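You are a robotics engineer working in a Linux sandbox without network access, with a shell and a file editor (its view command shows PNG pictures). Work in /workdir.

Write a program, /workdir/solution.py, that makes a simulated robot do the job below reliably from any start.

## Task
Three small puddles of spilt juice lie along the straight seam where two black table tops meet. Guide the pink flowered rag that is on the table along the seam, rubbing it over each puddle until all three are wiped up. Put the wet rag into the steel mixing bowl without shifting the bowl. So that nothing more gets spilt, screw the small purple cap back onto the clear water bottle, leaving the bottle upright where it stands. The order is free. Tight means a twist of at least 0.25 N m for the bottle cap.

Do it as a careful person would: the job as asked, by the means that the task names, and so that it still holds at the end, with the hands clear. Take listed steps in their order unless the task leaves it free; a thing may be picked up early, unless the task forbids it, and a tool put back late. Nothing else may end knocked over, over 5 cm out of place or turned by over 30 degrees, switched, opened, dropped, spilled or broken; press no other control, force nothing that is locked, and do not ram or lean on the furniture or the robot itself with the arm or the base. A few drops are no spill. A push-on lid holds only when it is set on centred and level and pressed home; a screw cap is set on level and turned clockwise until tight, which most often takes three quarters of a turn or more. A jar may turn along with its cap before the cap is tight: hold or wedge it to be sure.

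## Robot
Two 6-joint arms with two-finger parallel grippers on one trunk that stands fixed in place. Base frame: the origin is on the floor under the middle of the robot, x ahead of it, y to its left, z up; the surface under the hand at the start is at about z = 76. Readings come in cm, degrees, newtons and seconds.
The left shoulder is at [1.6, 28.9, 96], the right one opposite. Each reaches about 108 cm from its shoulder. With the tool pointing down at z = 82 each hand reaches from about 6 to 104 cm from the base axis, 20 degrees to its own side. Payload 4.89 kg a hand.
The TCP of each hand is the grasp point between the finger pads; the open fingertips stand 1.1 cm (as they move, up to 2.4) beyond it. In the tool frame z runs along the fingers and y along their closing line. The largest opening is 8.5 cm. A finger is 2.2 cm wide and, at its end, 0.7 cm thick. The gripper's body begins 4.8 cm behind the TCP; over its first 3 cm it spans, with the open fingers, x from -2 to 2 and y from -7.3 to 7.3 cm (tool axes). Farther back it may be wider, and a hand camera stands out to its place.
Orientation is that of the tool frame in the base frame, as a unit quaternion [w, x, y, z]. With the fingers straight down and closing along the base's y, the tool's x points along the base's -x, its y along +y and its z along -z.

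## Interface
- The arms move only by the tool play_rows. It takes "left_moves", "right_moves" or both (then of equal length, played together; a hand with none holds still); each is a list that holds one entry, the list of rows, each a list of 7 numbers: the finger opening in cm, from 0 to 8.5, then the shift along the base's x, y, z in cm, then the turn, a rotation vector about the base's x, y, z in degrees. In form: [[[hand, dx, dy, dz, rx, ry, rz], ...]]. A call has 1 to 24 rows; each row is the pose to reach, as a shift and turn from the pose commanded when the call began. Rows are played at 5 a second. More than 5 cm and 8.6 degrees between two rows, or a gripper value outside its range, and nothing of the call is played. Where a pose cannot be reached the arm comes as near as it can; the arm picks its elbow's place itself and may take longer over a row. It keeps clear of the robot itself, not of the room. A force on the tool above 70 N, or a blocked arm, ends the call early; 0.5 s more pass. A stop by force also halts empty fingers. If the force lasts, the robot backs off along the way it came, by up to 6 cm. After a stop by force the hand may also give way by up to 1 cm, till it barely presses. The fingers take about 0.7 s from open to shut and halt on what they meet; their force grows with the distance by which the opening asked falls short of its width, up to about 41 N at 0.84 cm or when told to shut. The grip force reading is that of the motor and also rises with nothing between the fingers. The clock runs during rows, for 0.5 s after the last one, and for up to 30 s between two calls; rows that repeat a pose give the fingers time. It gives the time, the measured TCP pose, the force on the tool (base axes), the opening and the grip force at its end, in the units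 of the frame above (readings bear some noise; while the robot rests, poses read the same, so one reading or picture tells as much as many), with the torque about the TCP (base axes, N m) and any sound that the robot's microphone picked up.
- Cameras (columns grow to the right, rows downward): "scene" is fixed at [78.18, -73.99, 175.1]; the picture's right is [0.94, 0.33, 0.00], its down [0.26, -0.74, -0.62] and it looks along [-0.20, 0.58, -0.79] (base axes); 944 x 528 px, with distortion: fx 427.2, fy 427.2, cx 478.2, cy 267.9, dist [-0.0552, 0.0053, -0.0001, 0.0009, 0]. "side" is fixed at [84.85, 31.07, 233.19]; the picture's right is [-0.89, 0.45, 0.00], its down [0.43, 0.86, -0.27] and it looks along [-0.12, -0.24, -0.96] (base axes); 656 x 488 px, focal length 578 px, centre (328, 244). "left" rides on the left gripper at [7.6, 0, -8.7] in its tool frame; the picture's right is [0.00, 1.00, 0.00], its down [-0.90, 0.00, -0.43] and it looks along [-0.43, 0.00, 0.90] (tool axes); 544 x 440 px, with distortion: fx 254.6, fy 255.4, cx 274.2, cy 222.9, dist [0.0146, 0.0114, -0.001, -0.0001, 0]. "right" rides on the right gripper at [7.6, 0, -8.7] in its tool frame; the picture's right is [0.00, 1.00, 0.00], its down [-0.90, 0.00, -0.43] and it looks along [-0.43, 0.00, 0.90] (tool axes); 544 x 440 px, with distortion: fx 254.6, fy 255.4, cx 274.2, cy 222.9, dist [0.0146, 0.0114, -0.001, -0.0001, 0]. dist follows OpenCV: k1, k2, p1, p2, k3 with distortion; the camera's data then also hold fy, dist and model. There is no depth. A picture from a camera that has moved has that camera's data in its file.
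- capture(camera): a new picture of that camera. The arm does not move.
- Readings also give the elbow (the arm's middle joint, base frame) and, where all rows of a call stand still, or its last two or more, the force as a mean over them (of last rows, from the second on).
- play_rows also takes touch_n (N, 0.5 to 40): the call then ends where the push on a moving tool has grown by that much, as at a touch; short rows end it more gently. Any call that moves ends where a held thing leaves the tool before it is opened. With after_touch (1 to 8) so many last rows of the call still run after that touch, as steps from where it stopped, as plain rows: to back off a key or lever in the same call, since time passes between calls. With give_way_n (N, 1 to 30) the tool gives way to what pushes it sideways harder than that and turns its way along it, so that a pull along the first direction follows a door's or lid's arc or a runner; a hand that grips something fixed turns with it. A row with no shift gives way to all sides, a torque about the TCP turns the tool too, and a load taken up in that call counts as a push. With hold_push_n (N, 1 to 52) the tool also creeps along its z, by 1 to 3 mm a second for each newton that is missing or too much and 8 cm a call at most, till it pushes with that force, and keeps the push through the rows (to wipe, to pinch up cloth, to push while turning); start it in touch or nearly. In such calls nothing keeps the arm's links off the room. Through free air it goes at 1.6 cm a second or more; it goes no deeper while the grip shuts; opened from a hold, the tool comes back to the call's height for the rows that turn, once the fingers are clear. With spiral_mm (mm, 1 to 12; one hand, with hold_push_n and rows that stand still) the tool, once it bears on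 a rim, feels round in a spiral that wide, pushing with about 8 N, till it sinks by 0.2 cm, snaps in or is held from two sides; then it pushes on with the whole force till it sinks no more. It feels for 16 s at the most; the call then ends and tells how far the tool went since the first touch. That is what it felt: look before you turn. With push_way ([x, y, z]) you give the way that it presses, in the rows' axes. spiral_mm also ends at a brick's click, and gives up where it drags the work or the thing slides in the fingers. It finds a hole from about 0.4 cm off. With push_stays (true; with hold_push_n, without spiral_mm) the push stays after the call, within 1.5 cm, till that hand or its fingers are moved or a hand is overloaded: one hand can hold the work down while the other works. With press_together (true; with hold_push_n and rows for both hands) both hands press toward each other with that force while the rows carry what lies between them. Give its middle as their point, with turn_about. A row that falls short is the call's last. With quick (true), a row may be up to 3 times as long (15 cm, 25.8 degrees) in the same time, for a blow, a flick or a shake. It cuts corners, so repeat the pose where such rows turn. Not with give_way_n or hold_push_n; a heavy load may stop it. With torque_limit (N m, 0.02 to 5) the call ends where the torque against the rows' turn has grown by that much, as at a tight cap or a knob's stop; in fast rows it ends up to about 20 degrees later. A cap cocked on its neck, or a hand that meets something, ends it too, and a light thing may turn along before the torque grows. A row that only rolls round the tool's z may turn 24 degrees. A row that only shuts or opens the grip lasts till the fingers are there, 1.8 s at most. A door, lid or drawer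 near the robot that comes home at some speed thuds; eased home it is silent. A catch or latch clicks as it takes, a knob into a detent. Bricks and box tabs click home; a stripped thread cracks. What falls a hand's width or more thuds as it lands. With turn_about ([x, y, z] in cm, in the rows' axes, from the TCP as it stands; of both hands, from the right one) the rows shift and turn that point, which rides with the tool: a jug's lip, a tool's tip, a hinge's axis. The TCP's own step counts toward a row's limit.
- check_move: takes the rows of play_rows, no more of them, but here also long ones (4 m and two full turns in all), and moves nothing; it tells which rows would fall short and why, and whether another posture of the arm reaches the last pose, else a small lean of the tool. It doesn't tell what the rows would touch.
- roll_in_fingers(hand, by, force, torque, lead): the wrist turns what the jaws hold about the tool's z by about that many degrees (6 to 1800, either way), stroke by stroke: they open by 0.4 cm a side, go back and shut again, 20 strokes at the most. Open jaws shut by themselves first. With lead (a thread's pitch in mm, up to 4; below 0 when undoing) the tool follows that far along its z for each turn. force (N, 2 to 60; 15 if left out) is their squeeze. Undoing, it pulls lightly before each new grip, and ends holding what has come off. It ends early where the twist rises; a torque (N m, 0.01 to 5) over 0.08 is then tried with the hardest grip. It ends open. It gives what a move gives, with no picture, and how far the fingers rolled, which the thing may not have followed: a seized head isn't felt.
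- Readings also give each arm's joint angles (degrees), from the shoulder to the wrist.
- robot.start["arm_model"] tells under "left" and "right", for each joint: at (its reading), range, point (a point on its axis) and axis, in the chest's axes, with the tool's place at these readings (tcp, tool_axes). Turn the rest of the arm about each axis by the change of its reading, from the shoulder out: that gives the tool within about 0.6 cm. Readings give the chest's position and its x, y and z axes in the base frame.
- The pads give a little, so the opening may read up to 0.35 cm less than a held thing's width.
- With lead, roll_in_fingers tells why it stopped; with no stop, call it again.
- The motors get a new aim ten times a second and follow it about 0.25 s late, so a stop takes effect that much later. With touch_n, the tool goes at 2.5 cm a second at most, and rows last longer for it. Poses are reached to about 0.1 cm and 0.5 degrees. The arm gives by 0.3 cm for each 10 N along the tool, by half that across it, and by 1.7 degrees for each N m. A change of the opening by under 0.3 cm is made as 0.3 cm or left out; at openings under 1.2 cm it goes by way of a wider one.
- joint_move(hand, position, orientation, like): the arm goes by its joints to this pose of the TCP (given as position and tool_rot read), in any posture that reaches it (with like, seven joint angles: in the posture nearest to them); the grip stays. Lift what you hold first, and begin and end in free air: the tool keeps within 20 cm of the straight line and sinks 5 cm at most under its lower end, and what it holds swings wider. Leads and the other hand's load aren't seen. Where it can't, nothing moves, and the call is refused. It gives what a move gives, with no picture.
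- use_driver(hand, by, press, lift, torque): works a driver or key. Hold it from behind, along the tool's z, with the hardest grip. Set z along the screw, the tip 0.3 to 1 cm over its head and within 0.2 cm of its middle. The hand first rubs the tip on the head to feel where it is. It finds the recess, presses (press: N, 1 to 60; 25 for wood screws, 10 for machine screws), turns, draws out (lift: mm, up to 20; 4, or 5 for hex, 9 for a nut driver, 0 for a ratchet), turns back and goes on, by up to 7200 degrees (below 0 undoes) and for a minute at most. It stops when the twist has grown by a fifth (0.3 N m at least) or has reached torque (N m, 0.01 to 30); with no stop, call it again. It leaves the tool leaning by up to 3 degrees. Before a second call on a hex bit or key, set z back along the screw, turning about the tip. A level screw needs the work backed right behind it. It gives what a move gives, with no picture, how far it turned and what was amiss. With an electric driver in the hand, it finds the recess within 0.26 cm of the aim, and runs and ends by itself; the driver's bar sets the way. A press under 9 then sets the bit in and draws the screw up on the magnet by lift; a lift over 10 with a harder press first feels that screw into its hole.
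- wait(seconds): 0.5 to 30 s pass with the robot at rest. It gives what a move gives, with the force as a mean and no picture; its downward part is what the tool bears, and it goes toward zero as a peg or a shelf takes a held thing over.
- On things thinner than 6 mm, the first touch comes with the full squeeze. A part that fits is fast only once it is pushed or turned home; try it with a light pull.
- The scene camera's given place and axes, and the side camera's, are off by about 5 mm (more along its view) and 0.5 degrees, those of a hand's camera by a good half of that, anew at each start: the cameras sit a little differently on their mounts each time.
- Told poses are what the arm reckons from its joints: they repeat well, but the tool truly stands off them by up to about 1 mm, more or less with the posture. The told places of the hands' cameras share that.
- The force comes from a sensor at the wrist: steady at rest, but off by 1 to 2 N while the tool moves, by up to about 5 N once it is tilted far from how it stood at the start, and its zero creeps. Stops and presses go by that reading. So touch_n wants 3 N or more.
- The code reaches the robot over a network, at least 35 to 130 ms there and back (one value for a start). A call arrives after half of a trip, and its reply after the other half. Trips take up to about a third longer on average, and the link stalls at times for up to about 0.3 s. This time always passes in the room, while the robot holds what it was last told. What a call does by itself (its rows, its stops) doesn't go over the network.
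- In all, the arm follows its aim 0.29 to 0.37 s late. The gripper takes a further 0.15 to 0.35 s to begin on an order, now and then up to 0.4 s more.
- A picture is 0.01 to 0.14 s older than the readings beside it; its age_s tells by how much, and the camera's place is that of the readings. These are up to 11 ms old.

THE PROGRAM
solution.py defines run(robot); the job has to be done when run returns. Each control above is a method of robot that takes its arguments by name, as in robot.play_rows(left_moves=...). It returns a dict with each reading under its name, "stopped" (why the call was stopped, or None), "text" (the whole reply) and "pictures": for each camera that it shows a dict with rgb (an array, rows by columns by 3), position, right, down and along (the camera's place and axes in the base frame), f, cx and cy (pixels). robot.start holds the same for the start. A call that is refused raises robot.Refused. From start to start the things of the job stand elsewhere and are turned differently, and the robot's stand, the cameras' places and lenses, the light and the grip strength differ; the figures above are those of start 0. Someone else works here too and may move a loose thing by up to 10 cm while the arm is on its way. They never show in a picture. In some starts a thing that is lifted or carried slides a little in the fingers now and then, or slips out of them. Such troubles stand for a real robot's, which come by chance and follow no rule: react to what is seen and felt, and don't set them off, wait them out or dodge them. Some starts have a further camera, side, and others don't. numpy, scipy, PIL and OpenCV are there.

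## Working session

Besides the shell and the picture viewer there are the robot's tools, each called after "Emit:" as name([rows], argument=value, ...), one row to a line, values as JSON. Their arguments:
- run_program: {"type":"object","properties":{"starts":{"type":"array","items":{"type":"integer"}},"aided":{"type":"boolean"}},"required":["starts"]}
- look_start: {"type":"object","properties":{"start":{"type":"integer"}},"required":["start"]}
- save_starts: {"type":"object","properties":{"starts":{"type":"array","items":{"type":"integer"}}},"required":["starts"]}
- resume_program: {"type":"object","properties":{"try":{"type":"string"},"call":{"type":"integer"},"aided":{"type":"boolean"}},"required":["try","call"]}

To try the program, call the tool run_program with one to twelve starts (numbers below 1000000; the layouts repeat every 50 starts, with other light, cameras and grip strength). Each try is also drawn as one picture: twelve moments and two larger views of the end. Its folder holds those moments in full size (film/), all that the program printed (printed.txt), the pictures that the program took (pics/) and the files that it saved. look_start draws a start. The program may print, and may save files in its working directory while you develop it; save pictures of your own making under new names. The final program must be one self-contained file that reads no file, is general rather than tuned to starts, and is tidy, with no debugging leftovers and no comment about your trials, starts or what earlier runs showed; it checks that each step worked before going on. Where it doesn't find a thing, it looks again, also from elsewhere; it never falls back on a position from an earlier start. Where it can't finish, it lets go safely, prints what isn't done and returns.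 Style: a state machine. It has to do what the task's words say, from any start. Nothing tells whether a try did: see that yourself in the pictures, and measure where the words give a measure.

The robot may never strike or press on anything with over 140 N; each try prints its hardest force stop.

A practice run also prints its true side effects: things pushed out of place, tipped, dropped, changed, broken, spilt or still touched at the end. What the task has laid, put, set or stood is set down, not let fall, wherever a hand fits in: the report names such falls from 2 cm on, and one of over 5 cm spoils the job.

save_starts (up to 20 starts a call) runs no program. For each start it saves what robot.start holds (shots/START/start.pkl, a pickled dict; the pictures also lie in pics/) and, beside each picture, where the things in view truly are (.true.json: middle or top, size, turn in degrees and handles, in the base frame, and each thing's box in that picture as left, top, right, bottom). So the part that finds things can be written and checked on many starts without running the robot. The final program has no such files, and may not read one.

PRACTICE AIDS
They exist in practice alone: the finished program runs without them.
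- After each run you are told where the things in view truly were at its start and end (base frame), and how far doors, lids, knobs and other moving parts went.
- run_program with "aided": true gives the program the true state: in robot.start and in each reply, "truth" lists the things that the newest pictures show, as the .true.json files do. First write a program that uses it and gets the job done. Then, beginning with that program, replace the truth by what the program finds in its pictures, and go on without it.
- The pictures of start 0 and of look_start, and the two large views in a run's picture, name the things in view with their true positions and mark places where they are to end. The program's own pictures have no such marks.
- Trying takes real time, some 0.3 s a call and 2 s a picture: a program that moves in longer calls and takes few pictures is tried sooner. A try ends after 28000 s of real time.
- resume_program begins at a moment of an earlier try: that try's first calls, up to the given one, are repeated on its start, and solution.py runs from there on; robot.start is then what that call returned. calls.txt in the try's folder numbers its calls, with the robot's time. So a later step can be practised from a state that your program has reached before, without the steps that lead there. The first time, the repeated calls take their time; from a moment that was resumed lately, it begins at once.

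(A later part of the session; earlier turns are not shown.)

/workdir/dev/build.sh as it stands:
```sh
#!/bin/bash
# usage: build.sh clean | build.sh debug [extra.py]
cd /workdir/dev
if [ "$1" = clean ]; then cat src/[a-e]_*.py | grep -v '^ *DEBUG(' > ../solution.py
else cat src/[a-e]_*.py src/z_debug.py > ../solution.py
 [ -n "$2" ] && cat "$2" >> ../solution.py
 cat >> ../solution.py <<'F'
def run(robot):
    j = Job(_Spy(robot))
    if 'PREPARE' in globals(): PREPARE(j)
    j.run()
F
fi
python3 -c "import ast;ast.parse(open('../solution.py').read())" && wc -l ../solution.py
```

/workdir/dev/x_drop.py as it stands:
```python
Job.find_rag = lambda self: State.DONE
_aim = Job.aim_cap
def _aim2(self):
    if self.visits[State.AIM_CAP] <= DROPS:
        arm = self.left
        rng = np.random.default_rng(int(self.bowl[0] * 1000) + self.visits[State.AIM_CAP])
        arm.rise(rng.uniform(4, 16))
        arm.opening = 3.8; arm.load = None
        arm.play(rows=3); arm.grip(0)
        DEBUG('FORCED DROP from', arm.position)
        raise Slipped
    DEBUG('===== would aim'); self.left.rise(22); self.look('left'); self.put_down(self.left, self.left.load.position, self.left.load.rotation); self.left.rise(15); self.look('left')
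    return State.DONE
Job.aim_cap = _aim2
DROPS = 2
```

```bash
cd /workdir/dev; ./build.sh debug x_drop.py
```

```text
1453 ../solution.py
```

Emit:
run_program(starts=[20], aided=true)

```text
start 20: the program ran to its end; ended at 162 s after 116 calls; force stops 0; side effects: bottle/cap was dropped, not set down; picture: runs/044_start20/film.png
truly, at the start (base frame, cm): spare flowered rag middle [86.3, -47.1, 76.7], its own corners [[87.7, -32.9, 76.1], [80.5, -47.9, 76.2], [84.2, -60.9, 76.2], [89.5, -45.6, 78.5]], 41% lying open; steel mixing bowl middle [50.8, -17.7, 82.2], turned -92.0 degrees; water bottle middle [82.2, 36.1, 87.8], turned 38.0 degrees; bucket lid middle [50.6, 45.3, 103.8], turned 90.0 degrees; bottle cap middle [52.0, 17.0, 76.7], turned 90.0 degrees
truly, at the end (base frame, cm): spare flowered rag middle [86.3, -47.1, 76.7], its own corners [[87.7, -32.9, 76.1], [80.5, -47.9, 76.2], [84.2, -60.9, 76.2], [89.5, -45.6, 78.5]], 41% lying open; steel mixing bowl middle [50.8, -17.7, 82.2], turned -92.0 degrees; water bottle middle [82.2, 36.1, 87.8], turned 38.0 degrees; bottle cap middle [44.9, 4.3, 76.7], turned 97.0 degrees; birthday candle pack middle [71.7, 15.8, 76.9], turned 90.0 degrees; torn wrapper middle [77.1, 6.3, 76.0], its own corners [[79.1, 2.7, 76.0], [77.9, 10.4, 76.0], [75.1, 10.0, 76.1], [76.3, 2.3, 76.0]], 100% lying open; bucket lid middle [50.6, 45.3, 103.8], turned 90.0 degrees; red bucket middle [50.6, 45.3, 88.8], turned 90.0 degrees
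truly, parts that move: carton lid turns from 0 (shut) to 115 (open) degrees: -0 at the start, -0 to -0 on the way, -0 at the end
Something slipped out of the fingers at AIM_CAP; looking for it.
Something slipped out of the fingers at AIM_CAP; looking for it.
Not done: the cap is not screwed tight onto the bottle; the puddles are not wiped up; the rag is not in the bowl.
```

```bash
cd /workdir/dev; ./build.sh debug
```

```text
1438 ../solution.py
```

Emit:
run_program(starts=[62,63,64,65,66,67,68,69,70,71,72,73], aided=true)

```text
start 62: the program ran to its end; ended at 487 s after 314 calls; force stops 0; side effects: none; picture: runs/045_start62/film.png
truly, at the start (base frame, cm): spare flowered rag middle [96.3, -42.1, 76.7], its own corners [[97.7, -27.9, 76.1], [90.5, -42.9, 76.2], [94.2, -55.9, 76.2], [99.5, -40.6, 78.5]], 41% lying open; steel mixing bowl middle [58.9, -2.3, 82.2], turned -170.0 degrees; water bottle middle [92.2, 41.1, 87.8], turned 38.0 degrees; bucket lid middle [60.6, 50.3, 103.8], turned 90.0 degrees; bottle cap middle [62.0, 22.0, 76.7], turned 90.0 degrees; red bucket middle [60.6, 50.3, 88.8], turned 90.0 degrees
truly, at the end (base frame, cm): spare flowered rag middle [58.0, -1.8, 78.8], its own corners [[58.3, -8.0, 76.7], [56.5, -9.6, 80.1], [59.9, -1.3, 76.4], [59.8, 1.8, 76.5]], 15% lying open; steel mixing bowl middle [58.9, -2.3, 82.2], turned -170.0 degrees; water bottle middle [92.2, 41.1, 87.8], turned 39.0 degrees; bucket lid middle [60.6, 50.3, 103.8], turned 90.0 degrees; red bucket middle [60.6, 50.3, 88.8], turned 90.0 degrees; birthday candle pack middle [81.7, 20.8, 76.9], turned 90.0 degrees
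truly, parts that move: carton lid turns from 0 (shut) to 115 (open) degrees: -0 at the start, -0 to -0 on the way, -0 at the end
Something slipped out of the fingers at AIM_CAP; looking for it.
Something slipped out of the fingers at SHIFT_CAP; looking for it.
After 258 degrees the cap withstands a twist of 0.33 N m.
The job is done.

start 63: the program ran to its end; ended at 276 s after 159 calls; force stops 0; side effects: none; picture: runs/045_start63/film.png
truly, at the start (base frame, cm): spare flowered rag middle [96.3, -42.1, 76.7], its own corners [[97.7, -27.9, 76.1], [90.5, -42.9, 76.2], [94.2, -55.9, 76.2], [99.5, -40.6, 78.5]], 41% lying open; steel mixing bowl middle [70.3, -9.1, 82.2], turned -166.0 degrees; water bottle middle [92.2, 41.1, 87.8], turned 38.0 degrees; bucket lid middle [60.6, 50.3, 103.8], turned 90.0 degrees; bottle cap middle [62.0, 22.0, 76.7], turned 90.0 degrees; red bucket middle [60.6, 50.3, 88.8], turned 90.0 degrees
truly, at the end (base frame, cm): spare flowered rag middle [70.2, -9.0, 78.9], its own corners [[68.1, -14.1, 76.4], [67.8, -15.0, 77.4], [70.8, -10.0, 76.4], [70.9, -4.2, 76.5]], 15% lying open; steel mixing bowl middle [70.3, -9.1, 82.2], turned -166.0 degrees; water bottle middle [92.4, 40.9, 87.8], turned 40.0 degrees; bucket lid middle [60.6, 50.3, 103.8], turned 90.0 degrees; torn wrapper middle [87.1, 11.3, 76.0], its own corners [[89.1, 7.7, 76.0], [87.9, 15.4, 76.0], [85.1, 15.0, 76.1], [86.3, 7.3, 76.0]], 100% lying open; birthday candle pack middle [81.7, 20.8, 76.9], turned 90.0 degrees; rear old tape scrap middle [99.5, 4.4, 79.0], turned 34.0 degrees; red bucket middle [60.6, 50.3, 88.8], turned 90.0 degrees
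truly, parts that move: carton lid turns from 0 (shut) to 115 (open) degrees: -0 at the start, -0 to -0 on the way, -0 at the end
After 258 degrees the cap withstands a twist of 0.33 N m.
The job is done.

start 64: the program ran to its end; ended at 274 s after 167 calls; force stops 0; side effects: none; picture: runs/045_start64/film.png
truly, at the start (base frame, cm): spare flowered rag middle [86.3, -47.1, 76.7], its own corners [[87.7, -32.9, 76.1], [80.5, -47.9, 76.2], [84.2, -60.9, 76.2], [89.5, -45.6, 78.5]], 41% lying open; steel mixing bowl middle [66.0, -17.6, 82.2], turned -170.0 degrees; water bottle middle [82.2, 36.1, 87.8], turned 38.0 degrees; bucket lid middle [50.6, 45.3, 103.8], turned 90.0 degrees; bottle cap middle [52.0, 17.0, 76.7], turned 90.0 degrees; birthday candle pack middle [71.7, 15.8, 76.9], turned 90.0 degrees; red bucket middle [50.6, 45.3, 88.8], turned 90.0 degrees; torn wrapper middle [77.1, 6.3, 76.0], its own corners [[79.1, 2.7, 76.0], [77.9, 10.4, 76.0], [75.1, 10.0, 76.1], [76.3, 2.3, 76.0]], 100% lying open
truly, at the end (base frame, cm): spare flowered rag middle [66.1, -18.1, 78.9], its own corners [[63.3, -25.3, 79.2], [65.4, -26.7, 80.3], [68.4, -17.8, 76.4], [65.1, -12.2, 76.5]], 17% lying open; steel mixing bowl middle [66.0, -17.6, 82.2], turned -170.0 degrees; water bottle middle [82.2, 36.0, 87.8], turned 40.0 degrees; bucket lid middle [50.6, 45.3, 103.8], turned 90.0 degrees; red bucket middle [50.6, 45.3, 88.8], turned 90.0 degrees; torn wrapper middle [77.1, 6.3, 76.0], its own corners [[79.1, 2.7, 76.0], [77.9, 10.4, 76.0], [75.1, 10.0, 76.1], [76.3, 2.3, 76.0]], 100% lying open; birthday candle pack middle [71.7, 15.8, 76.9], turned 90.0 degrees
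truly, parts that move: carton lid turns from 0 (shut) to 115 (open) degrees: -0 at the start, -0 to -0 on the way, -0 at the end
After 259 degrees the cap withstands a twist of 0.33 N m.
The job is done.

start 65: the program ran to its end; ended at 272 s after 150 calls; force stops 0; side effects: none; picture: runs/045_start65/film.png
truly, at the start (base frame, cm): spare flowered rag middle [96.3, -42.1, 76.7], its own corners [[97.7, -27.9, 76.1], [90.5, -42.9, 76.2], [94.2, -55.9, 76.2], [99.5, -40.6, 78.5]], 41% lying open; steel mixing bowl middle [63.3, 1.3, 82.2], turned -176.0 degrees; water bottle middle [92.2, 41.1, 87.8], turned 38.0 degrees; bucket lid middle [60.6, 50.3, 103.8], turned 90.0 degrees; bottle cap middle [62.0, 22.0, 76.7], turned 90.0 degrees
truly, at the end (base frame, cm): spare flowered rag middle [63.3, 2.0, 79.1], its own corners [[61.1, -4.7, 77.4], [59.6, -4.6, 78.0], [64.9, 3.5, 76.4], [63.6, 6.2, 77.1]], 15% lying open; steel mixing bowl middle [63.3, 1.3, 82.2], turned -176.0 degrees; water bottle middle [92.3, 41.0, 87.8], turned 35.0 degrees; bucket lid middle [60.6, 50.3, 103.8], turned 90.0 degrees; birthday candle pack middle [81.7, 20.8, 76.9], turned 90.0 degrees; torn wrapper middle [87.1, 11.3, 76.0], its own corners [[89.1, 7.7, 76.0], [87.9, 15.4, 76.0], [85.1, 15.0, 76.1], [86.3, 7.3, 76.0]], 100% lying open; red bucket middle [60.6, 50.3, 88.8], turned 90.0 degrees
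truly, parts that move: carton lid turns from 0 (shut) to 115 (open) degrees: -0 at the start, -0 to -0 on the way, -0 at the end; glaze pail handle turns from 0 (shut) to 236 (open) degrees: -0 at the start, -0 to -0 on the way, -0 at the end
After 270 degrees the cap withstands a twist of 0.33 N m.
The job is done.

start 66: the program ran to its end; ended at 267 s after 153 calls; force stops 0; side effects: none; picture: runs/045_start66/film.png
truly, at the start (base frame, cm): spare flowered rag middle [91.3, -42.1, 76.7], its own corners [[92.7, -27.9, 76.1], [85.5, -42.9, 76.2], [89.2, -55.9, 76.2], [94.5, -40.6, 78.5]], 41% lying open; steel mixing bowl middle [59.7, -14.9, 82.2], turned -175.0 degrees; water bottle middle [87.2, 41.1, 87.8], turned 38.0 degrees; bucket lid middle [55.6, 50.3, 103.8], turned 90.0 degrees; bottle cap middle [57.0, 22.0, 76.7], turned 90.0 degrees; red bucket middle [55.6, 50.3, 88.8], turned 90.0 degrees; birthday candle pack middle [76.7, 20.8, 76.9], turned 90.0 degrees
truly, at the end (base frame, cm): spare flowered rag middle [58.6, -14.9, 78.9], its own corners [[58.5, -21.8, 78.0], [61.7, -17.1, 76.4], [60.5, -15.0, 76.5], [58.1, -8.2, 78.3]], 16% lying open; steel mixing bowl middle [59.7, -14.9, 82.2], turned -175.0 degrees; water bottle middle [87.5, 41.0, 87.8], turned 35.0 degrees; bucket lid middle [55.6, 50.3, 103.8], turned 90.0 degrees; red bucket middle [55.6, 50.3, 88.8], turned 90.0 degrees
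truly, parts that move: carton lid turns from 0 (shut) to 115 (open) degrees: -0 at the start, -0 to -0 on the way, -0 at the end; glaze pail handle turns from 0 (shut) to 236 (open) degrees: -0 at the start, -0 to -0 on the way, -0 at the end
After 264 degrees the cap withstands a twist of 0.33 N m.
The job is done.

start 67: the program ran to its end; ended at 272 s after 156 calls; force stops 0; side effects: none; picture: runs/045_start67/film.png
truly, at the start (base frame, cm): spare flowered rag middle [96.3, -42.1, 76.7], its own corners [[97.7, -27.9, 76.1], [90.5, -42.9, 76.2], [94.2, -55.9, 76.2], [99.5, -40.6, 78.5]], 41% lying open; steel mixing bowl middle [60.4, -7.9, 82.2], turned 153.0 degrees; water bottle middle [92.2, 41.1, 87.8], turned 38.0 degrees; bucket lid middle [60.6, 50.3, 103.8], turned 90.0 degrees
truly, at the end (base frame, cm): spare flowered rag middle [60.4, -8.0, 78.6], its own corners [[57.3, -10.9, 76.4], [56.7, -14.1, 78.3], [62.0, -10.2, 76.4], [61.1, -1.1, 77.8]], 14% lying open; steel mixing bowl middle [60.4, -7.9, 82.2], turned 153.0 degrees; water bottle middle [92.1, 41.0, 87.8], turned 38.0 degrees; bucket lid middle [60.6, 50.3, 103.8], turned 90.0 degrees; red bucket middle [60.6, 50.3, 88.8], turned 90.0 degrees
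truly, parts that move: carton lid turns from 0 (shut) to 115 (open) degrees: -0 at the start, -0 to -0 on the way, -0 at the end
After 259 degrees the cap withstands a twist of 0.33 N m.
The job is done.

start 68: the program ran to its end; ended at 275 s after 152 calls; force stops 0; side effects: none; picture: runs/045_start68/film.png
truly, at the start (base frame, cm): spare flowered rag middle [91.3, -37.1, 76.7], its own corners [[92.7, -22.9, 76.1], [85.5, -37.9, 76.2], [89.2, -50.9, 76.2], [94.5, -35.6, 78.5]], 41% lying open; steel mixing bowl middle [51.9, 3.0, 82.2], turned -97.0 degrees; water bottle middle [87.2, 46.1, 87.8], turned 38.0 degrees; bucket lid middle [55.6, 55.3, 103.8], turned 90.0 degrees; red bucket middle [55.6, 55.3, 88.8], turned 90.0 degrees; bottle cap middle [57.0, 27.0, 76.7], turned 90.0 degrees
truly, at the end (base frame, cm): spare flowered rag middle [51.5, 2.8, 78.6], its own corners [[49.5, 0.0, 76.4], [49.4, -4.6, 79.3], [53.5, 1.6, 76.4], [50.6, 8.2, 76.5]], 16% lying open; steel mixing bowl middle [51.9, 3.0, 82.2], turned -97.0 degrees; water bottle middle [86.3, 46.9, 87.8], turned 38.0 degrees; bucket lid middle [55.6, 55.3, 103.8], turned 90.0 degrees; red bucket middle [55.6, 55.3, 88.8], turned 90.0 degrees
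truly, parts that move: carton lid turns from 0 (shut) to 115 (open) degrees: -0 at the start, -0 to -0 on the way, -0 at the end
After 260 degrees the cap withstands a twist of 0.33 N m.
The job is done.

start 69: the program ran to its end; ended at 296 s after 194 calls; force stops 0; side effects: none; picture: runs/045_start69/film.png
truly, at the start (base frame, cm): spare flowered rag middle [91.3, -37.1, 76.7], its own corners [[92.7, -22.9, 76.1], [85.5, -37.9, 76.2], [89.2, -50.9, 76.2], [94.5, -35.6, 78.5]], 41% lying open; steel mixing bowl middle [65.6, -0.4, 82.2], turned -86.0 degrees; water bottle middle [87.2, 46.1, 87.8], turned 38.0 degrees; bottle cap middle [57.0, 27.0, 76.7], turned 90.0 degrees; bucket lid middle [55.6, 55.3, 103.8], turned 90.0 degrees; birthday candle pack middle [76.7, 25.8, 76.9], turned 90.0 degrees
truly, at the end (base frame, cm): spare flowered rag middle [65.1, 0.1, 79.0], its own corners [[63.0, -0.7, 76.5], [63.4, -5.8, 76.4], [67.4, 0.1, 76.5], [61.9, 5.0, 77.7]], 15% lying open; steel mixing bowl middle [65.6, -0.4, 82.2], turned -86.0 degrees; water bottle middle [87.2, 46.0, 87.8], turned 39.0 degrees; bucket lid middle [55.6, 55.3, 103.8], turned 90.0 degrees; torn wrapper middle [82.1, 16.3, 76.0], its own corners [[84.1, 12.7, 76.0], [82.9, 20.4, 76.0], [80.1, 20.0, 76.1], [81.3, 12.3, 76.0]], 100% lying open; birthday candle pack middle [76.7, 25.8, 76.9], turned 90.0 degrees; red bucket middle [55.6, 55.3, 88.8], turned 90.0 degrees; rear old tape scrap middle [94.5, 9.4, 79.0], turned 34.0 degrees
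truly, parts that move: carton lid turns from 0 (shut) to 115 (open) degrees: -0 at the start, -0 to -0 on the way, -0 at the end; glaze pail handle turns from 0 (shut) to 236 (open) degrees: -0 at the start, -0 to -0 on the way, -0 at the end
After 259 degrees the cap withstands a twist of 0.33 N m.
The job is done.

start 70: the program ran to its end; ended at 262 s after 150 calls; force stops 0; side effects: none; picture: runs/045_start70/film.png
truly, at the start (base frame, cm): spare flowered rag middle [86.3, -47.1, 76.7], its own corners [[87.7, -32.9, 76.1], [80.5, -47.9, 76.2], [84.2, -60.9, 76.2], [89.5, -45.6, 78.5]], 41% lying open; steel mixing bowl middle [50.8, -17.7, 82.2], turned -92.0 degrees; water bottle middle [82.2, 36.1, 87.8], turned 38.0 degrees
truly, at the end (base frame, cm): spare flowered rag middle [50.0, -17.2, 78.9], its own corners [[48.1, -22.6, 77.5], [48.7, -25.7, 79.8], [52.7, -17.1, 76.5], [53.5, -12.7, 76.7]], 16% lying open; steel mixing bowl middle [50.8, -17.7, 82.2], turned -92.0 degrees; water bottle middle [82.4, 36.1, 87.8], turned 37.0 degrees; bucket lid middle [50.6, 45.3, 103.8], turned 90.0 degrees; red bucket middle [50.6, 45.3, 88.8], turned 90.0 degrees
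truly, parts that move: carton lid turns from 0 (shut) to 115 (open) degrees: -0 at the start, -0 to -0 on the way, -0 at the end
After 262 degrees the cap withstands a twist of 0.33 N m.
The job is done.

start 71: the program ran to its end; ended at 274 s after 153 calls; force stops 0; side effects: none; picture: runs/045_start71/film.png
truly, at the start (base frame, cm): spare flowered rag middle [96.3, -42.1, 76.7], its own corners [[97.7, -27.9, 76.1], [90.5, -42.9, 76.2], [94.2, -55.9, 76.2], [99.5, -40.6, 78.5]], 41% lying open; steel mixing bowl middle [56.6, -2.1, 82.2], turned -164.0 degrees; water bottle middle [92.2, 41.1, 87.8], turned 38.0 degrees; bucket lid middle [60.6, 50.3, 103.8], turned 90.0 degrees
truly, at the end (base frame, cm): spare flowered rag middle [57.0, -2.0, 78.8], its own corners [[53.3, -3.7, 76.4], [53.7, -5.8, 77.5], [60.5, -0.4, 76.5], [55.4, 1.3, 76.4]], 15% lying open; steel mixing bowl middle [56.6, -2.1, 82.2], turned -164.0 degrees; water bottle middle [92.3, 40.8, 87.8], turned 39.0 degrees; bucket lid middle [60.6, 50.3, 103.8], turned 90.0 degrees; red bucket middle [60.6, 50.3, 88.8], turned 90.0 degrees
truly, parts that move: carton lid turns from 0 (shut) to 115 (open) degrees: -0 at the start, -0 to -0 on the way, -0 at the end; glaze pail handle turns from 0 (shut) to 236 (open) degrees: -0 at the start, -0 to -0 on the way, -0 at the end
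After 260 degrees the cap withstands a twist of 0.33 N m.
The job is done.

start 72: the program ran to its end; ended at 261 s after 157 calls; force stops 0; side effects: none; picture: runs/045_start72/film.png
truly, at the start (base frame, cm): spare flowered rag middle [91.3, -37.1, 76.7], its own corners [[92.7, -22.9, 76.1], [85.5, -37.9, 76.2], [89.2, -50.9, 76.2], [94.5, -35.6, 78.5]], 41% lying open; steel mixing bowl middle [69.0, -6.4, 82.2], turned -77.0 degrees; water bottle middle [87.2, 46.1, 87.8], turned 38.0 degrees; bucket lid middle [55.6, 55.3, 103.8], turned 90.0 degrees; bottle cap middle [57.0, 27.0, 76.7], turned 90.0 degrees; red bucket middle [55.6, 55.3, 88.8], turned 90.0 degrees
truly, at the end (base frame, cm): spare flowered rag middle [67.6, -6.1, 78.8], its own corners [[66.0, -11.0, 76.4], [66.5, -13.7, 78.9], [70.9, -4.8, 76.5], [68.8, -0.1, 77.9]], 14% lying open; steel mixing bowl middle [69.0, -6.4, 82.2], turned -77.0 degrees; water bottle middle [87.4, 46.1, 87.8], turned 41.0 degrees; bucket lid middle [55.6, 55.3, 103.8], turned 90.0 degrees; torn wrapper middle [82.1, 16.3, 76.0], its own corners [[84.1, 12.7, 76.0], [82.9, 20.4, 76.0], [80.1, 20.0, 76.1], [81.3, 12.3, 76.0]], 100% lying open; birthday candle pack middle [76.7, 25.8, 76.9], turned 90.0 degrees; red bucket middle [55.6, 55.3, 88.8], turned 90.0 degrees
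truly, parts that move: carton lid turns from 0 (shut) to 115 (open) degrees: -0 at the start, -0 to -0 on the way, -0 at the end
After 259 degrees the cap withstands a twist of 0.33 N m.
The job is done.

start 73: the program ran to its end; ended at 277 s after 168 calls; force stops 0; side effects: none; picture: runs/045_start73/film.png
truly, at the start (base frame, cm): spare flowered rag middle [86.3, -42.1, 76.7], its own corners [[87.7, -27.9, 76.1], [80.5, -42.9, 76.2], [84.2, -55.9, 76.2], [89.5, -40.6, 78.5]], 41% lying open; steel mixing bowl middle [57.3, -11.3, 82.2], turned 13.0 degrees; water bottle middle [82.2, 41.1, 87.8], turned 38.0 degrees; bucket lid middle [50.6, 50.3, 103.8], turned 90.0 degrees; bottle cap middle [52.0, 22.0, 76.7], turned 90.0 degrees
truly, at the end (base frame, cm): spare flowered rag middle [56.4, -10.6, 78.9], its own corners [[55.6, -14.7, 76.5], [56.6, -15.2, 76.4], [60.7, -12.9, 76.6], [59.2, -5.0, 79.1]], 16% lying open; steel mixing bowl middle [57.3, -11.3, 82.2], turned 13.0 degrees; water bottle middle [82.3, 41.2, 87.8], turned 38.0 degrees; bucket lid middle [50.6, 50.3, 103.8], turned 90.0 degrees; red bucket middle [50.6, 50.3, 88.8], turned 90.0 degrees; torn wrapper middle [77.1, 11.3, 76.0], its own corners [[79.1, 7.7, 76.0], [77.9, 15.4, 76.0], [75.1, 15.0, 76.1], [76.3, 7.3, 76.0]], 100% lying open; birthday candle pack middle [71.7, 20.8, 76.9], turned 90.0 degrees
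truly, parts that move: carton lid turns from 0 (shut) to 115 (open) degrees: -0 at the start, -0 to -0 on the way, -0 at the end
After 261 degrees the cap withstands a twist of 0.33 N m.
The job is done.
```

```bash
cd /workdir/dev; for s in 62 63 64 65 66 67 68 69 70 71 72 73; do echo -n "$s: "; grep -E "^peck|^twist|^top|^lifted|juice left" ../runs/045_start$s/log.txt | sed -E 's/^peck.*\[[^]]* ([-0-9.]+) *\] (True|False)/p\1/; s/^top (.{5}).*/t\1/; s/^twist ([0-9]+) [0-9.]+ ([A-Za-z]+) ([0-9]+).*/[\1 \2 \3]/' | tr '\n' ' '; echo; done; F='s/\(.spare[^)]*\) ?//; s/\(.steel[^)]*\) ?//; s/STOP(.{60}).*/STOP\1/'; sed -n '/===== seat_cap/,/===== check_cap/p' ../runs/045_start68/log.txt | sed -E "$F; s/'turn_about': \[[^]]*\]/ta/" | grep -v label | cut -c1-235
```

```text
62: p-0.003 p0.017 p-0.015 p0. p-0.001 p-0.776 t-0.05 [30 False 219] t-0.19 [30 True 250] t-0.23 [61 True 258] juice left 0.0 
63: p0.01 p0.03 p-0.76 t-0.05 [30 False 220] t-0.21 [30 True 250] t-0.23 [61 True 257] juice left 0.0 
64: p-0.256 p-0.282 p-1.048 t-0.02 [30 False 219] t-0.16 [30 True 251] t-0.22 [61 True 258] juice left 0.0 
65: p-0.741 t-0.02 [30 False 219] t-0.17 [30 True 251] t-0.19 [61 True 269] juice left 0.0 
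66: p-0.93 t0.019 [30 False 219] t-0.16 [30 True 256] t-0.19 [61 True 264] juice left 0.0 
67: p-0.199 p-0.925 t-1.98 [30 False 219] t-0.14 [30 True 250] t-0.18 [61 True 258] juice left 0.0 
68: p-0.961 t-0.05 [30 False 219] t-0.22 [30 True 252] t-0.27 [61 True 260] juice left 0.0 
69: p-0.013 p-0.083 p-0.062 p-0.059 p-0.039 p-0.043 p-0.032 p-0.018 p-0.754 t-0.02 [30 False 219] t-0.15 [30 True 251] t-0.19 [61 True 259] juice left 0.0 
70: p-0.78 t-0.02 [30 False 219] t-0.18 [30 True 250] t-0.20 [61 True 262] juice left 0.0 
71: p-0.75 t-0.03 [30 False 219] t-0.15 [30 True 251] t-0.19 [61 True 259] juice left 0.0 
72: p-0.783 t-0.01 [30 False 219] t-0.19 [30 True 251] t-0.20 [61 True 258] juice left 0.0 
73: p0.02 p0.022 p-0.75 t-0.06 [30 False 219] t-0.20 [30 True 252] t-0.24 [61 True 261] juice left 0.0 
===== seat_cap
[59] 86.5 l 4x[0.0, -0.04, -0.28, -0.68, -0.32, 0.15, -30.19]  -> [87.28, 46.12, 102.24] yaw 129.9 lean [-0.2, 0.2] F [0.4, 0.4, 0.2] T [-0.04, 0.06, 0.01] w 3.04 g 33.6 
[60] 90.7 l 18x[0.0, 0.0, 0.0, -1.8, 0.0, 0.0, 0.0] {'touch_n': 3} -> [87.26, 46.1, 100.78] yaw 129.9 lean [-0.3, 0.1] F [0.4, 0.3, 1.1] T [-0.05, 0.02, 0.01] w 3.04 g 33.7 STOP stopped in row 18 (left hand): the force on the tool chan
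[61] capture left ('water bottle', [87.3, 46.0, 87.8], 38.0, 0) ('bottle cap', [87.3, 46.0, 99.4], 130.0, 0)
held [-0.173 -0.174  2.529] [-0.245 -0.189  2.822] [0.002 0.    2.296]
bottle seen [ 0.092 -0.04 ]
peck [ 0. -0.] [-0.007 -0.009 -0.961] True
===== start_thread
[62] 93.6 l 8x[0.0, 0.0, 0.0, 0.0, 0.0, 0.0, 0.0] {'hold_push_n': 12.0} -> [87.25, 46.06, 100.77] yaw 129.9 lean [-0.0, 0.3] F [0.2, 0.3, 12.7] T [-0.05, 0.11, 0.0] w 3.04 g 33.8 
[63] 97.6 l 16x[0.0, 0.0, 0.0, 0.0, 0.0, 0.0, -80.0] {'hold_push_n': 12.0, 'torque_limit': 0.15, ta} -> [87.29, 46.05, 100.71] yaw 50.2 lean [0.3, 0.1] F [-0.6, 0.3, 10.3] T [-0.03, 0.11, 0.02] w 3.04 g 34.0 
[64] 99.6 l 6x[0.0, 0.0, 0.0, 0.0, 0.0, 0.0, 0.0] {'hold_push_n': 1.5} -> [87.27, 46.04, 100.71] yaw 50.1 lean [0.3, 0.1] F [0.1, 0.3, 2.9] T [0.0, 0.07, 0.0] w 3.04 g 33.2 
[65] 101.5 l 4x[3.8, 0.0, 0.0, 0.0, 0.0, 0.0, 0.0]  -> [87.28, 46.04, 100.7] yaw 50.1 lean [0.3, 0.1] F [0.2, 0.2, -0.3] T [-0.02, 0.04, 0.01] w 3.84 g 0.1 
[66] 102.6 l 1x[3.8, -0.01, 0.04, 2.19, -0.15, 0.31, 0.0]  -> [87.23, 46.14, 102.83] yaw 50.1 lean [-0.2, -0.2] F [0.1, 0.3, -0.5] T [-0.04, 0.03, -0.03] w 3.84 g 0.0 
===== run_down
[67] 106.2 l 14x[3.8, 0.04, -0.06, 0.01, 0.29, 0.09, 109.95]  -> [87.28, 46.08, 102.81] yaw 160.2 lean [-0.2, -0.4] F [0.0, 0.1, 0.1] T [-0.01, -0.02, -0.01] w 3.84 g 0.1 
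[68] 108.3 l 4x[0.0, 0.0, 0.0, 0.0, 0.0, 0.0, 0.0]  -> [87.28, 46.08, 102.81] yaw 160.2 lean [-0.2, -0.4] F [0.1, 0.3, 0.0] T [-0.03, 0.0, -0.01] w 0.0 g 27.6 
[69] capture left ('water bottle', [86.0, 46.8, 87.8], 37.0, 0) ('bottle cap', [86.0, 46.8, 99.4], 50.0, 0)
bottle seen [-1.13   0.793]
[70] 109.7 l 1x[0.0, -1.14, 0.8, 0.03, 0.0, 0.0, 0.0]  -> [86.17, 46.83, 102.82] yaw 160.2 lean [-0.2, -0.4] F [0.5, 0.3, -0.2] T [-0.03, 0.07, 0.0] w 0.0 g 27.6 
[71] 111.7 l 9x[0.0, 0.0, 0.0, -1.2, 0.0, 0.0, 0.0] {'touch_n': 3} -> [86.25, 46.85, 102.39] yaw 160.2 lean [-0.2, -0.4] F [0.0, 0.4, 1.1] T [-0.06, 0.03, 0.0] w 0.0 g 23.8 STOP stopped in row 7 (left hand): the force on the tool chang
top -0.05000000000001703
[72] 113.1 l 3x[0.0, -0.11, 0.04, -0.72, 0.43, -0.19, 0.0] {ta} -> [86.11, 46.89, 102.36] yaw 160.2 lean [0.3, 0.3] F [1.5, 0.0, 12.0] T [-0.05, 0.05, 0.01] w 0.0 g 23.9 
[73] 114.5 l 3x[0.0, 0.01, -0.03, -1.17, -0.3, 0.28, 0.0] {ta} -> [86.11, 46.87, 102.29] yaw 160.1 lean [0.6, 0.1] F [0.2, -0.5, 33.7] T [-0.04, 0.0, -0.01] w 0.0 g 23.9 
[74] 122.2 l 23x[0.0, 0.0, 0.0, 0.0, 0.0, 0.0, -140.0] {'torque_limit': 0.11} -> [86.06, 46.91, 102.2] yaw 20.3 lean [0.5, 0.2] F [-3.0, 0.0, 29.5] T [-0.07, 0.19, 0.02] w 0.0 g 24.2 
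twist 30 0.11 False 219.5802475056303
[75] 123.6 l 3x[0.0, 0.08, -0.03, 0.69, -0.21, 0.54, -0.0]  -> [86.16, 46.85, 102.22] yaw 20.3 lean [-0.2, 0.1] F [-1.7, 0.4, 17.5] T [-0.07, 0.06, 0.01] w 0.0 g 24.4 
[76] 125.0 l 3x[0.0, -0.02, 0.03, 0.67, -0.07, -0.25, -0.0]  -> [86.12, 46.85, 102.24] yaw 20.3 lean [-0.2, 0.2] F [-0.9, 0.3, 7.9] T [-0.04, 0.06, 0.01] w 0.0 g 23.8 
[77] 126.4 l 3x[0.0, 0.02, 0.03, 0.65, -0.21, -0.15, -0.0]  -> [86.15, 46.91, 102.49] yaw 19.8 lean [0.0, -0.2] F [0.0, 0.3, 0.0] T [-0.05, 0.0, 0.01] w 0.0 g 27.2 
[78] 127.6 l 2x[0.0, -0.01, -0.03, 0.4, 0.23, 0.04, 0.47]  -> [86.15, 46.89, 102.9] yaw 20.3 lean [0.0, -0.2] F [0.0, 0.3, -0.4] T [-0.02, 0.0, 0.0] w 0.0 g 27.8 
===== run_down
[79] 132.0 l 18x[0.0, -0.01, -0.01, -0.06, 0.05, 0.29, 139.72]  -> [86.13, 46.91, 102.83] yaw 160.5 lean [-0.0, -0.2] F [0.5, 0.2, 0.0] T [-0.04, 0.07, 0.0] w 0.0 g 27.6 
[80] capture left ('water bottle', [86.1, 46.9, 87.8], 35.0, 0) ('bottle cap', [86.1, 46.9, 99.2], -89.0, 0)
bottle seen [0.04  0.089]
[81] 134.6 l 9x[0.0, 0.0, 0.0, -1.2, 0.0, 0.0, 0.0] {'touch_n': 3} -> [86.15, 46.88, 102.22] yaw 160.4 lean [-0.0, -0.2] F [0.1, 0.2, 1.1] T [-0.01, -0.01, 0.03] w 0.0 g 24.2 STOP stopped in row 8 (left hand): the force on the tool cha
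top -0.22000000000001874
[82] 136.0 l 3x[0.0, -0.01, 0.01, -0.72, 0.23, -0.04, 0.0] {ta} -> [86.14, 46.86, 102.19] yaw 160.4 lean [0.2, 0.2] F [-0.1, 0.3, 12.7] T [-0.06, 0.0, 0.01] w 0.0 g 24.2 
[83] 137.3 l 3x[0.0, -0.01, 0.01, -1.07, -0.21, 0.15, 0.0] {ta} -> [86.17, 46.86, 102.15] yaw 160.4 lean [0.2, 0.1] F [-0.5, 0.5, 29.6] T [-0.03, 0.1, 0.01] w 0.0 g 24.2 
[84] 139.4 l 23x[0.0, 0.0, 0.0, 0.0, 0.0, 0.0, -140.0] {'torque_limit': 0.11} -> [86.25, 46.87, 102.19] yaw 127.2 lean [0.3, 0.4] F [0.6, 0.0, 2.9] T [-0.06, 0.03, 0.0] w 0.0 g 24.1 STOP stopped in row 8 (left hand): the torque grew by
twist 30 0.11 True 252.81802357941953
[85] 140.8 l 3x[0.0, -0.11, 0.01, 0.7, -0.36, 0.31, 0.0]  -> [86.17, 46.88, 102.75] yaw 127.7 lean [0.2, -0.4] F [-0.1, 0.3, -0.3] T [-0.04, -0.02, -0.01] w 0.0 g 27.4 
===== tighten
[86] 142.4 l 4x[0.0, -0.03, -0.0, 0.09, 0.4, 0.12, -25.69]  -> [86.04, 46.92, 102.81] yaw 102.1 lean [-0.1, 0.1] F [-0.1, 0.2, -0.2] T [-0.03, -0.02, 0.0] w 0.0 g 27.6 
[87] capture left ('water bottle', [86.3, 46.9, 87.8], 38.0, 0) ('bottle cap', [86.3, 46.9, 99.2], -121.0, 0)
bottle seen [0.226 0.083]
[88] 143.9 l 1x[0.0, 0.1, -0.04, 0.03, 0.0, 0.0, 0.0]  -> [86.17, 46.9, 102.79] yaw 102.1 lean [-0.1, 0.1] F [0.1, 0.4, 0.1] T [-0.06, 0.02, 0.02] w 0.0 g 27.4 
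[89] 146.1 l 9x[0.0, 0.0, 0.0, -1.2, 0.0, 0.0, 0.0] {'touch_n': 3} -> [86.18, 46.87, 102.17] yaw 102.1 lean [-0.2, -0.0] F [0.3, 0.0, 1.4] T [-0.01, 0.04, -0.01] w 0.0 g 24.5 STOP stopped in row 8 (left hand): the force on the tool cha
top -0.2700000000000159
[90] 147.5 l 3x[0.0, -0.04, 0.01, -0.72, 0.02, -0.16, 0.0] {ta} -> [86.18, 46.86, 102.14] yaw 102.1 lean [0.7, 0.3] F [-0.6, 0.0, 11.7] T [-0.05, -0.01, 0.0] w 0.0 g 24.3 
[91] 148.9 l 3x[0.0, -0.07, 0.0, -1.17, -0.32, 0.7, 0.0] {ta} -> [86.16, 46.88, 102.15] yaw 102.1 lean [0.5, 0.2] F [-0.5, -0.1, 30.2] T [-0.02, -0.01, -0.03] w 0.0 g 23.5 
[92] 150.3 l 3x[0.0, -0.04, -0.01, -1.14, -0.21, 0.47, 0.0] {ta} -> [86.13, 46.89, 102.12] yaw 102.1 lean [0.6, 0.1] F [-0.1, 0.0, 49.4] T [-0.05, 0.01, -0.02] w 0.0 g 23.8 
[93] 151.7 l 3x[0.0, -0.02, -0.02, -0.69, -0.14, 0.56, 0.0] {ta} -> [86.14, 46.87, 102.11] yaw 102.1 lean [0.4, 0.1] F [-0.3, 0.6, 62.1] T [-0.03, 0.0, -0.01] w 0.0 g 23.8 
[94] 153.1 l 6x[0.0, 0.0, 0.0, 0.0, 0.0, 0.0, -24.0] {'torque_limit': 0.33} -> [86.29, 46.94, 102.16] yaw 94.5 lean [0.1, 0.3] F [-0.4, -0.3, 5.0] T [-0.05, 0.01, -0.03] w 0.0 g 23.9 STOP stopped in row 3 (left hand): the torque grew b
twist 61 0.33 True 260.4496124608459
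[95] 154.5 l 3x[0.0, -0.15, -0.06, 0.73, -0.33, 0.15, 0.0]  -> [86.21, 46.9, 102.57] yaw 94.6 lean [-0.2, 0.1] F [0.0, 0.1, 0.0] T [-0.01, 0.0, -0.03] w 0.0 g 28.0 
[96] 155.7 l 2x[0.0, -0.07, -0.02, 0.32, -0.07, -0.25, -0.16]  -> [86.11, 46.84, 102.94] yaw 94.6 lean [-0.1, 0.1] F [0.2, 0.2, -0.1] T [-0.04, 0.02, -0.01] w 0.0 g 27.9 
===== check_cap
```

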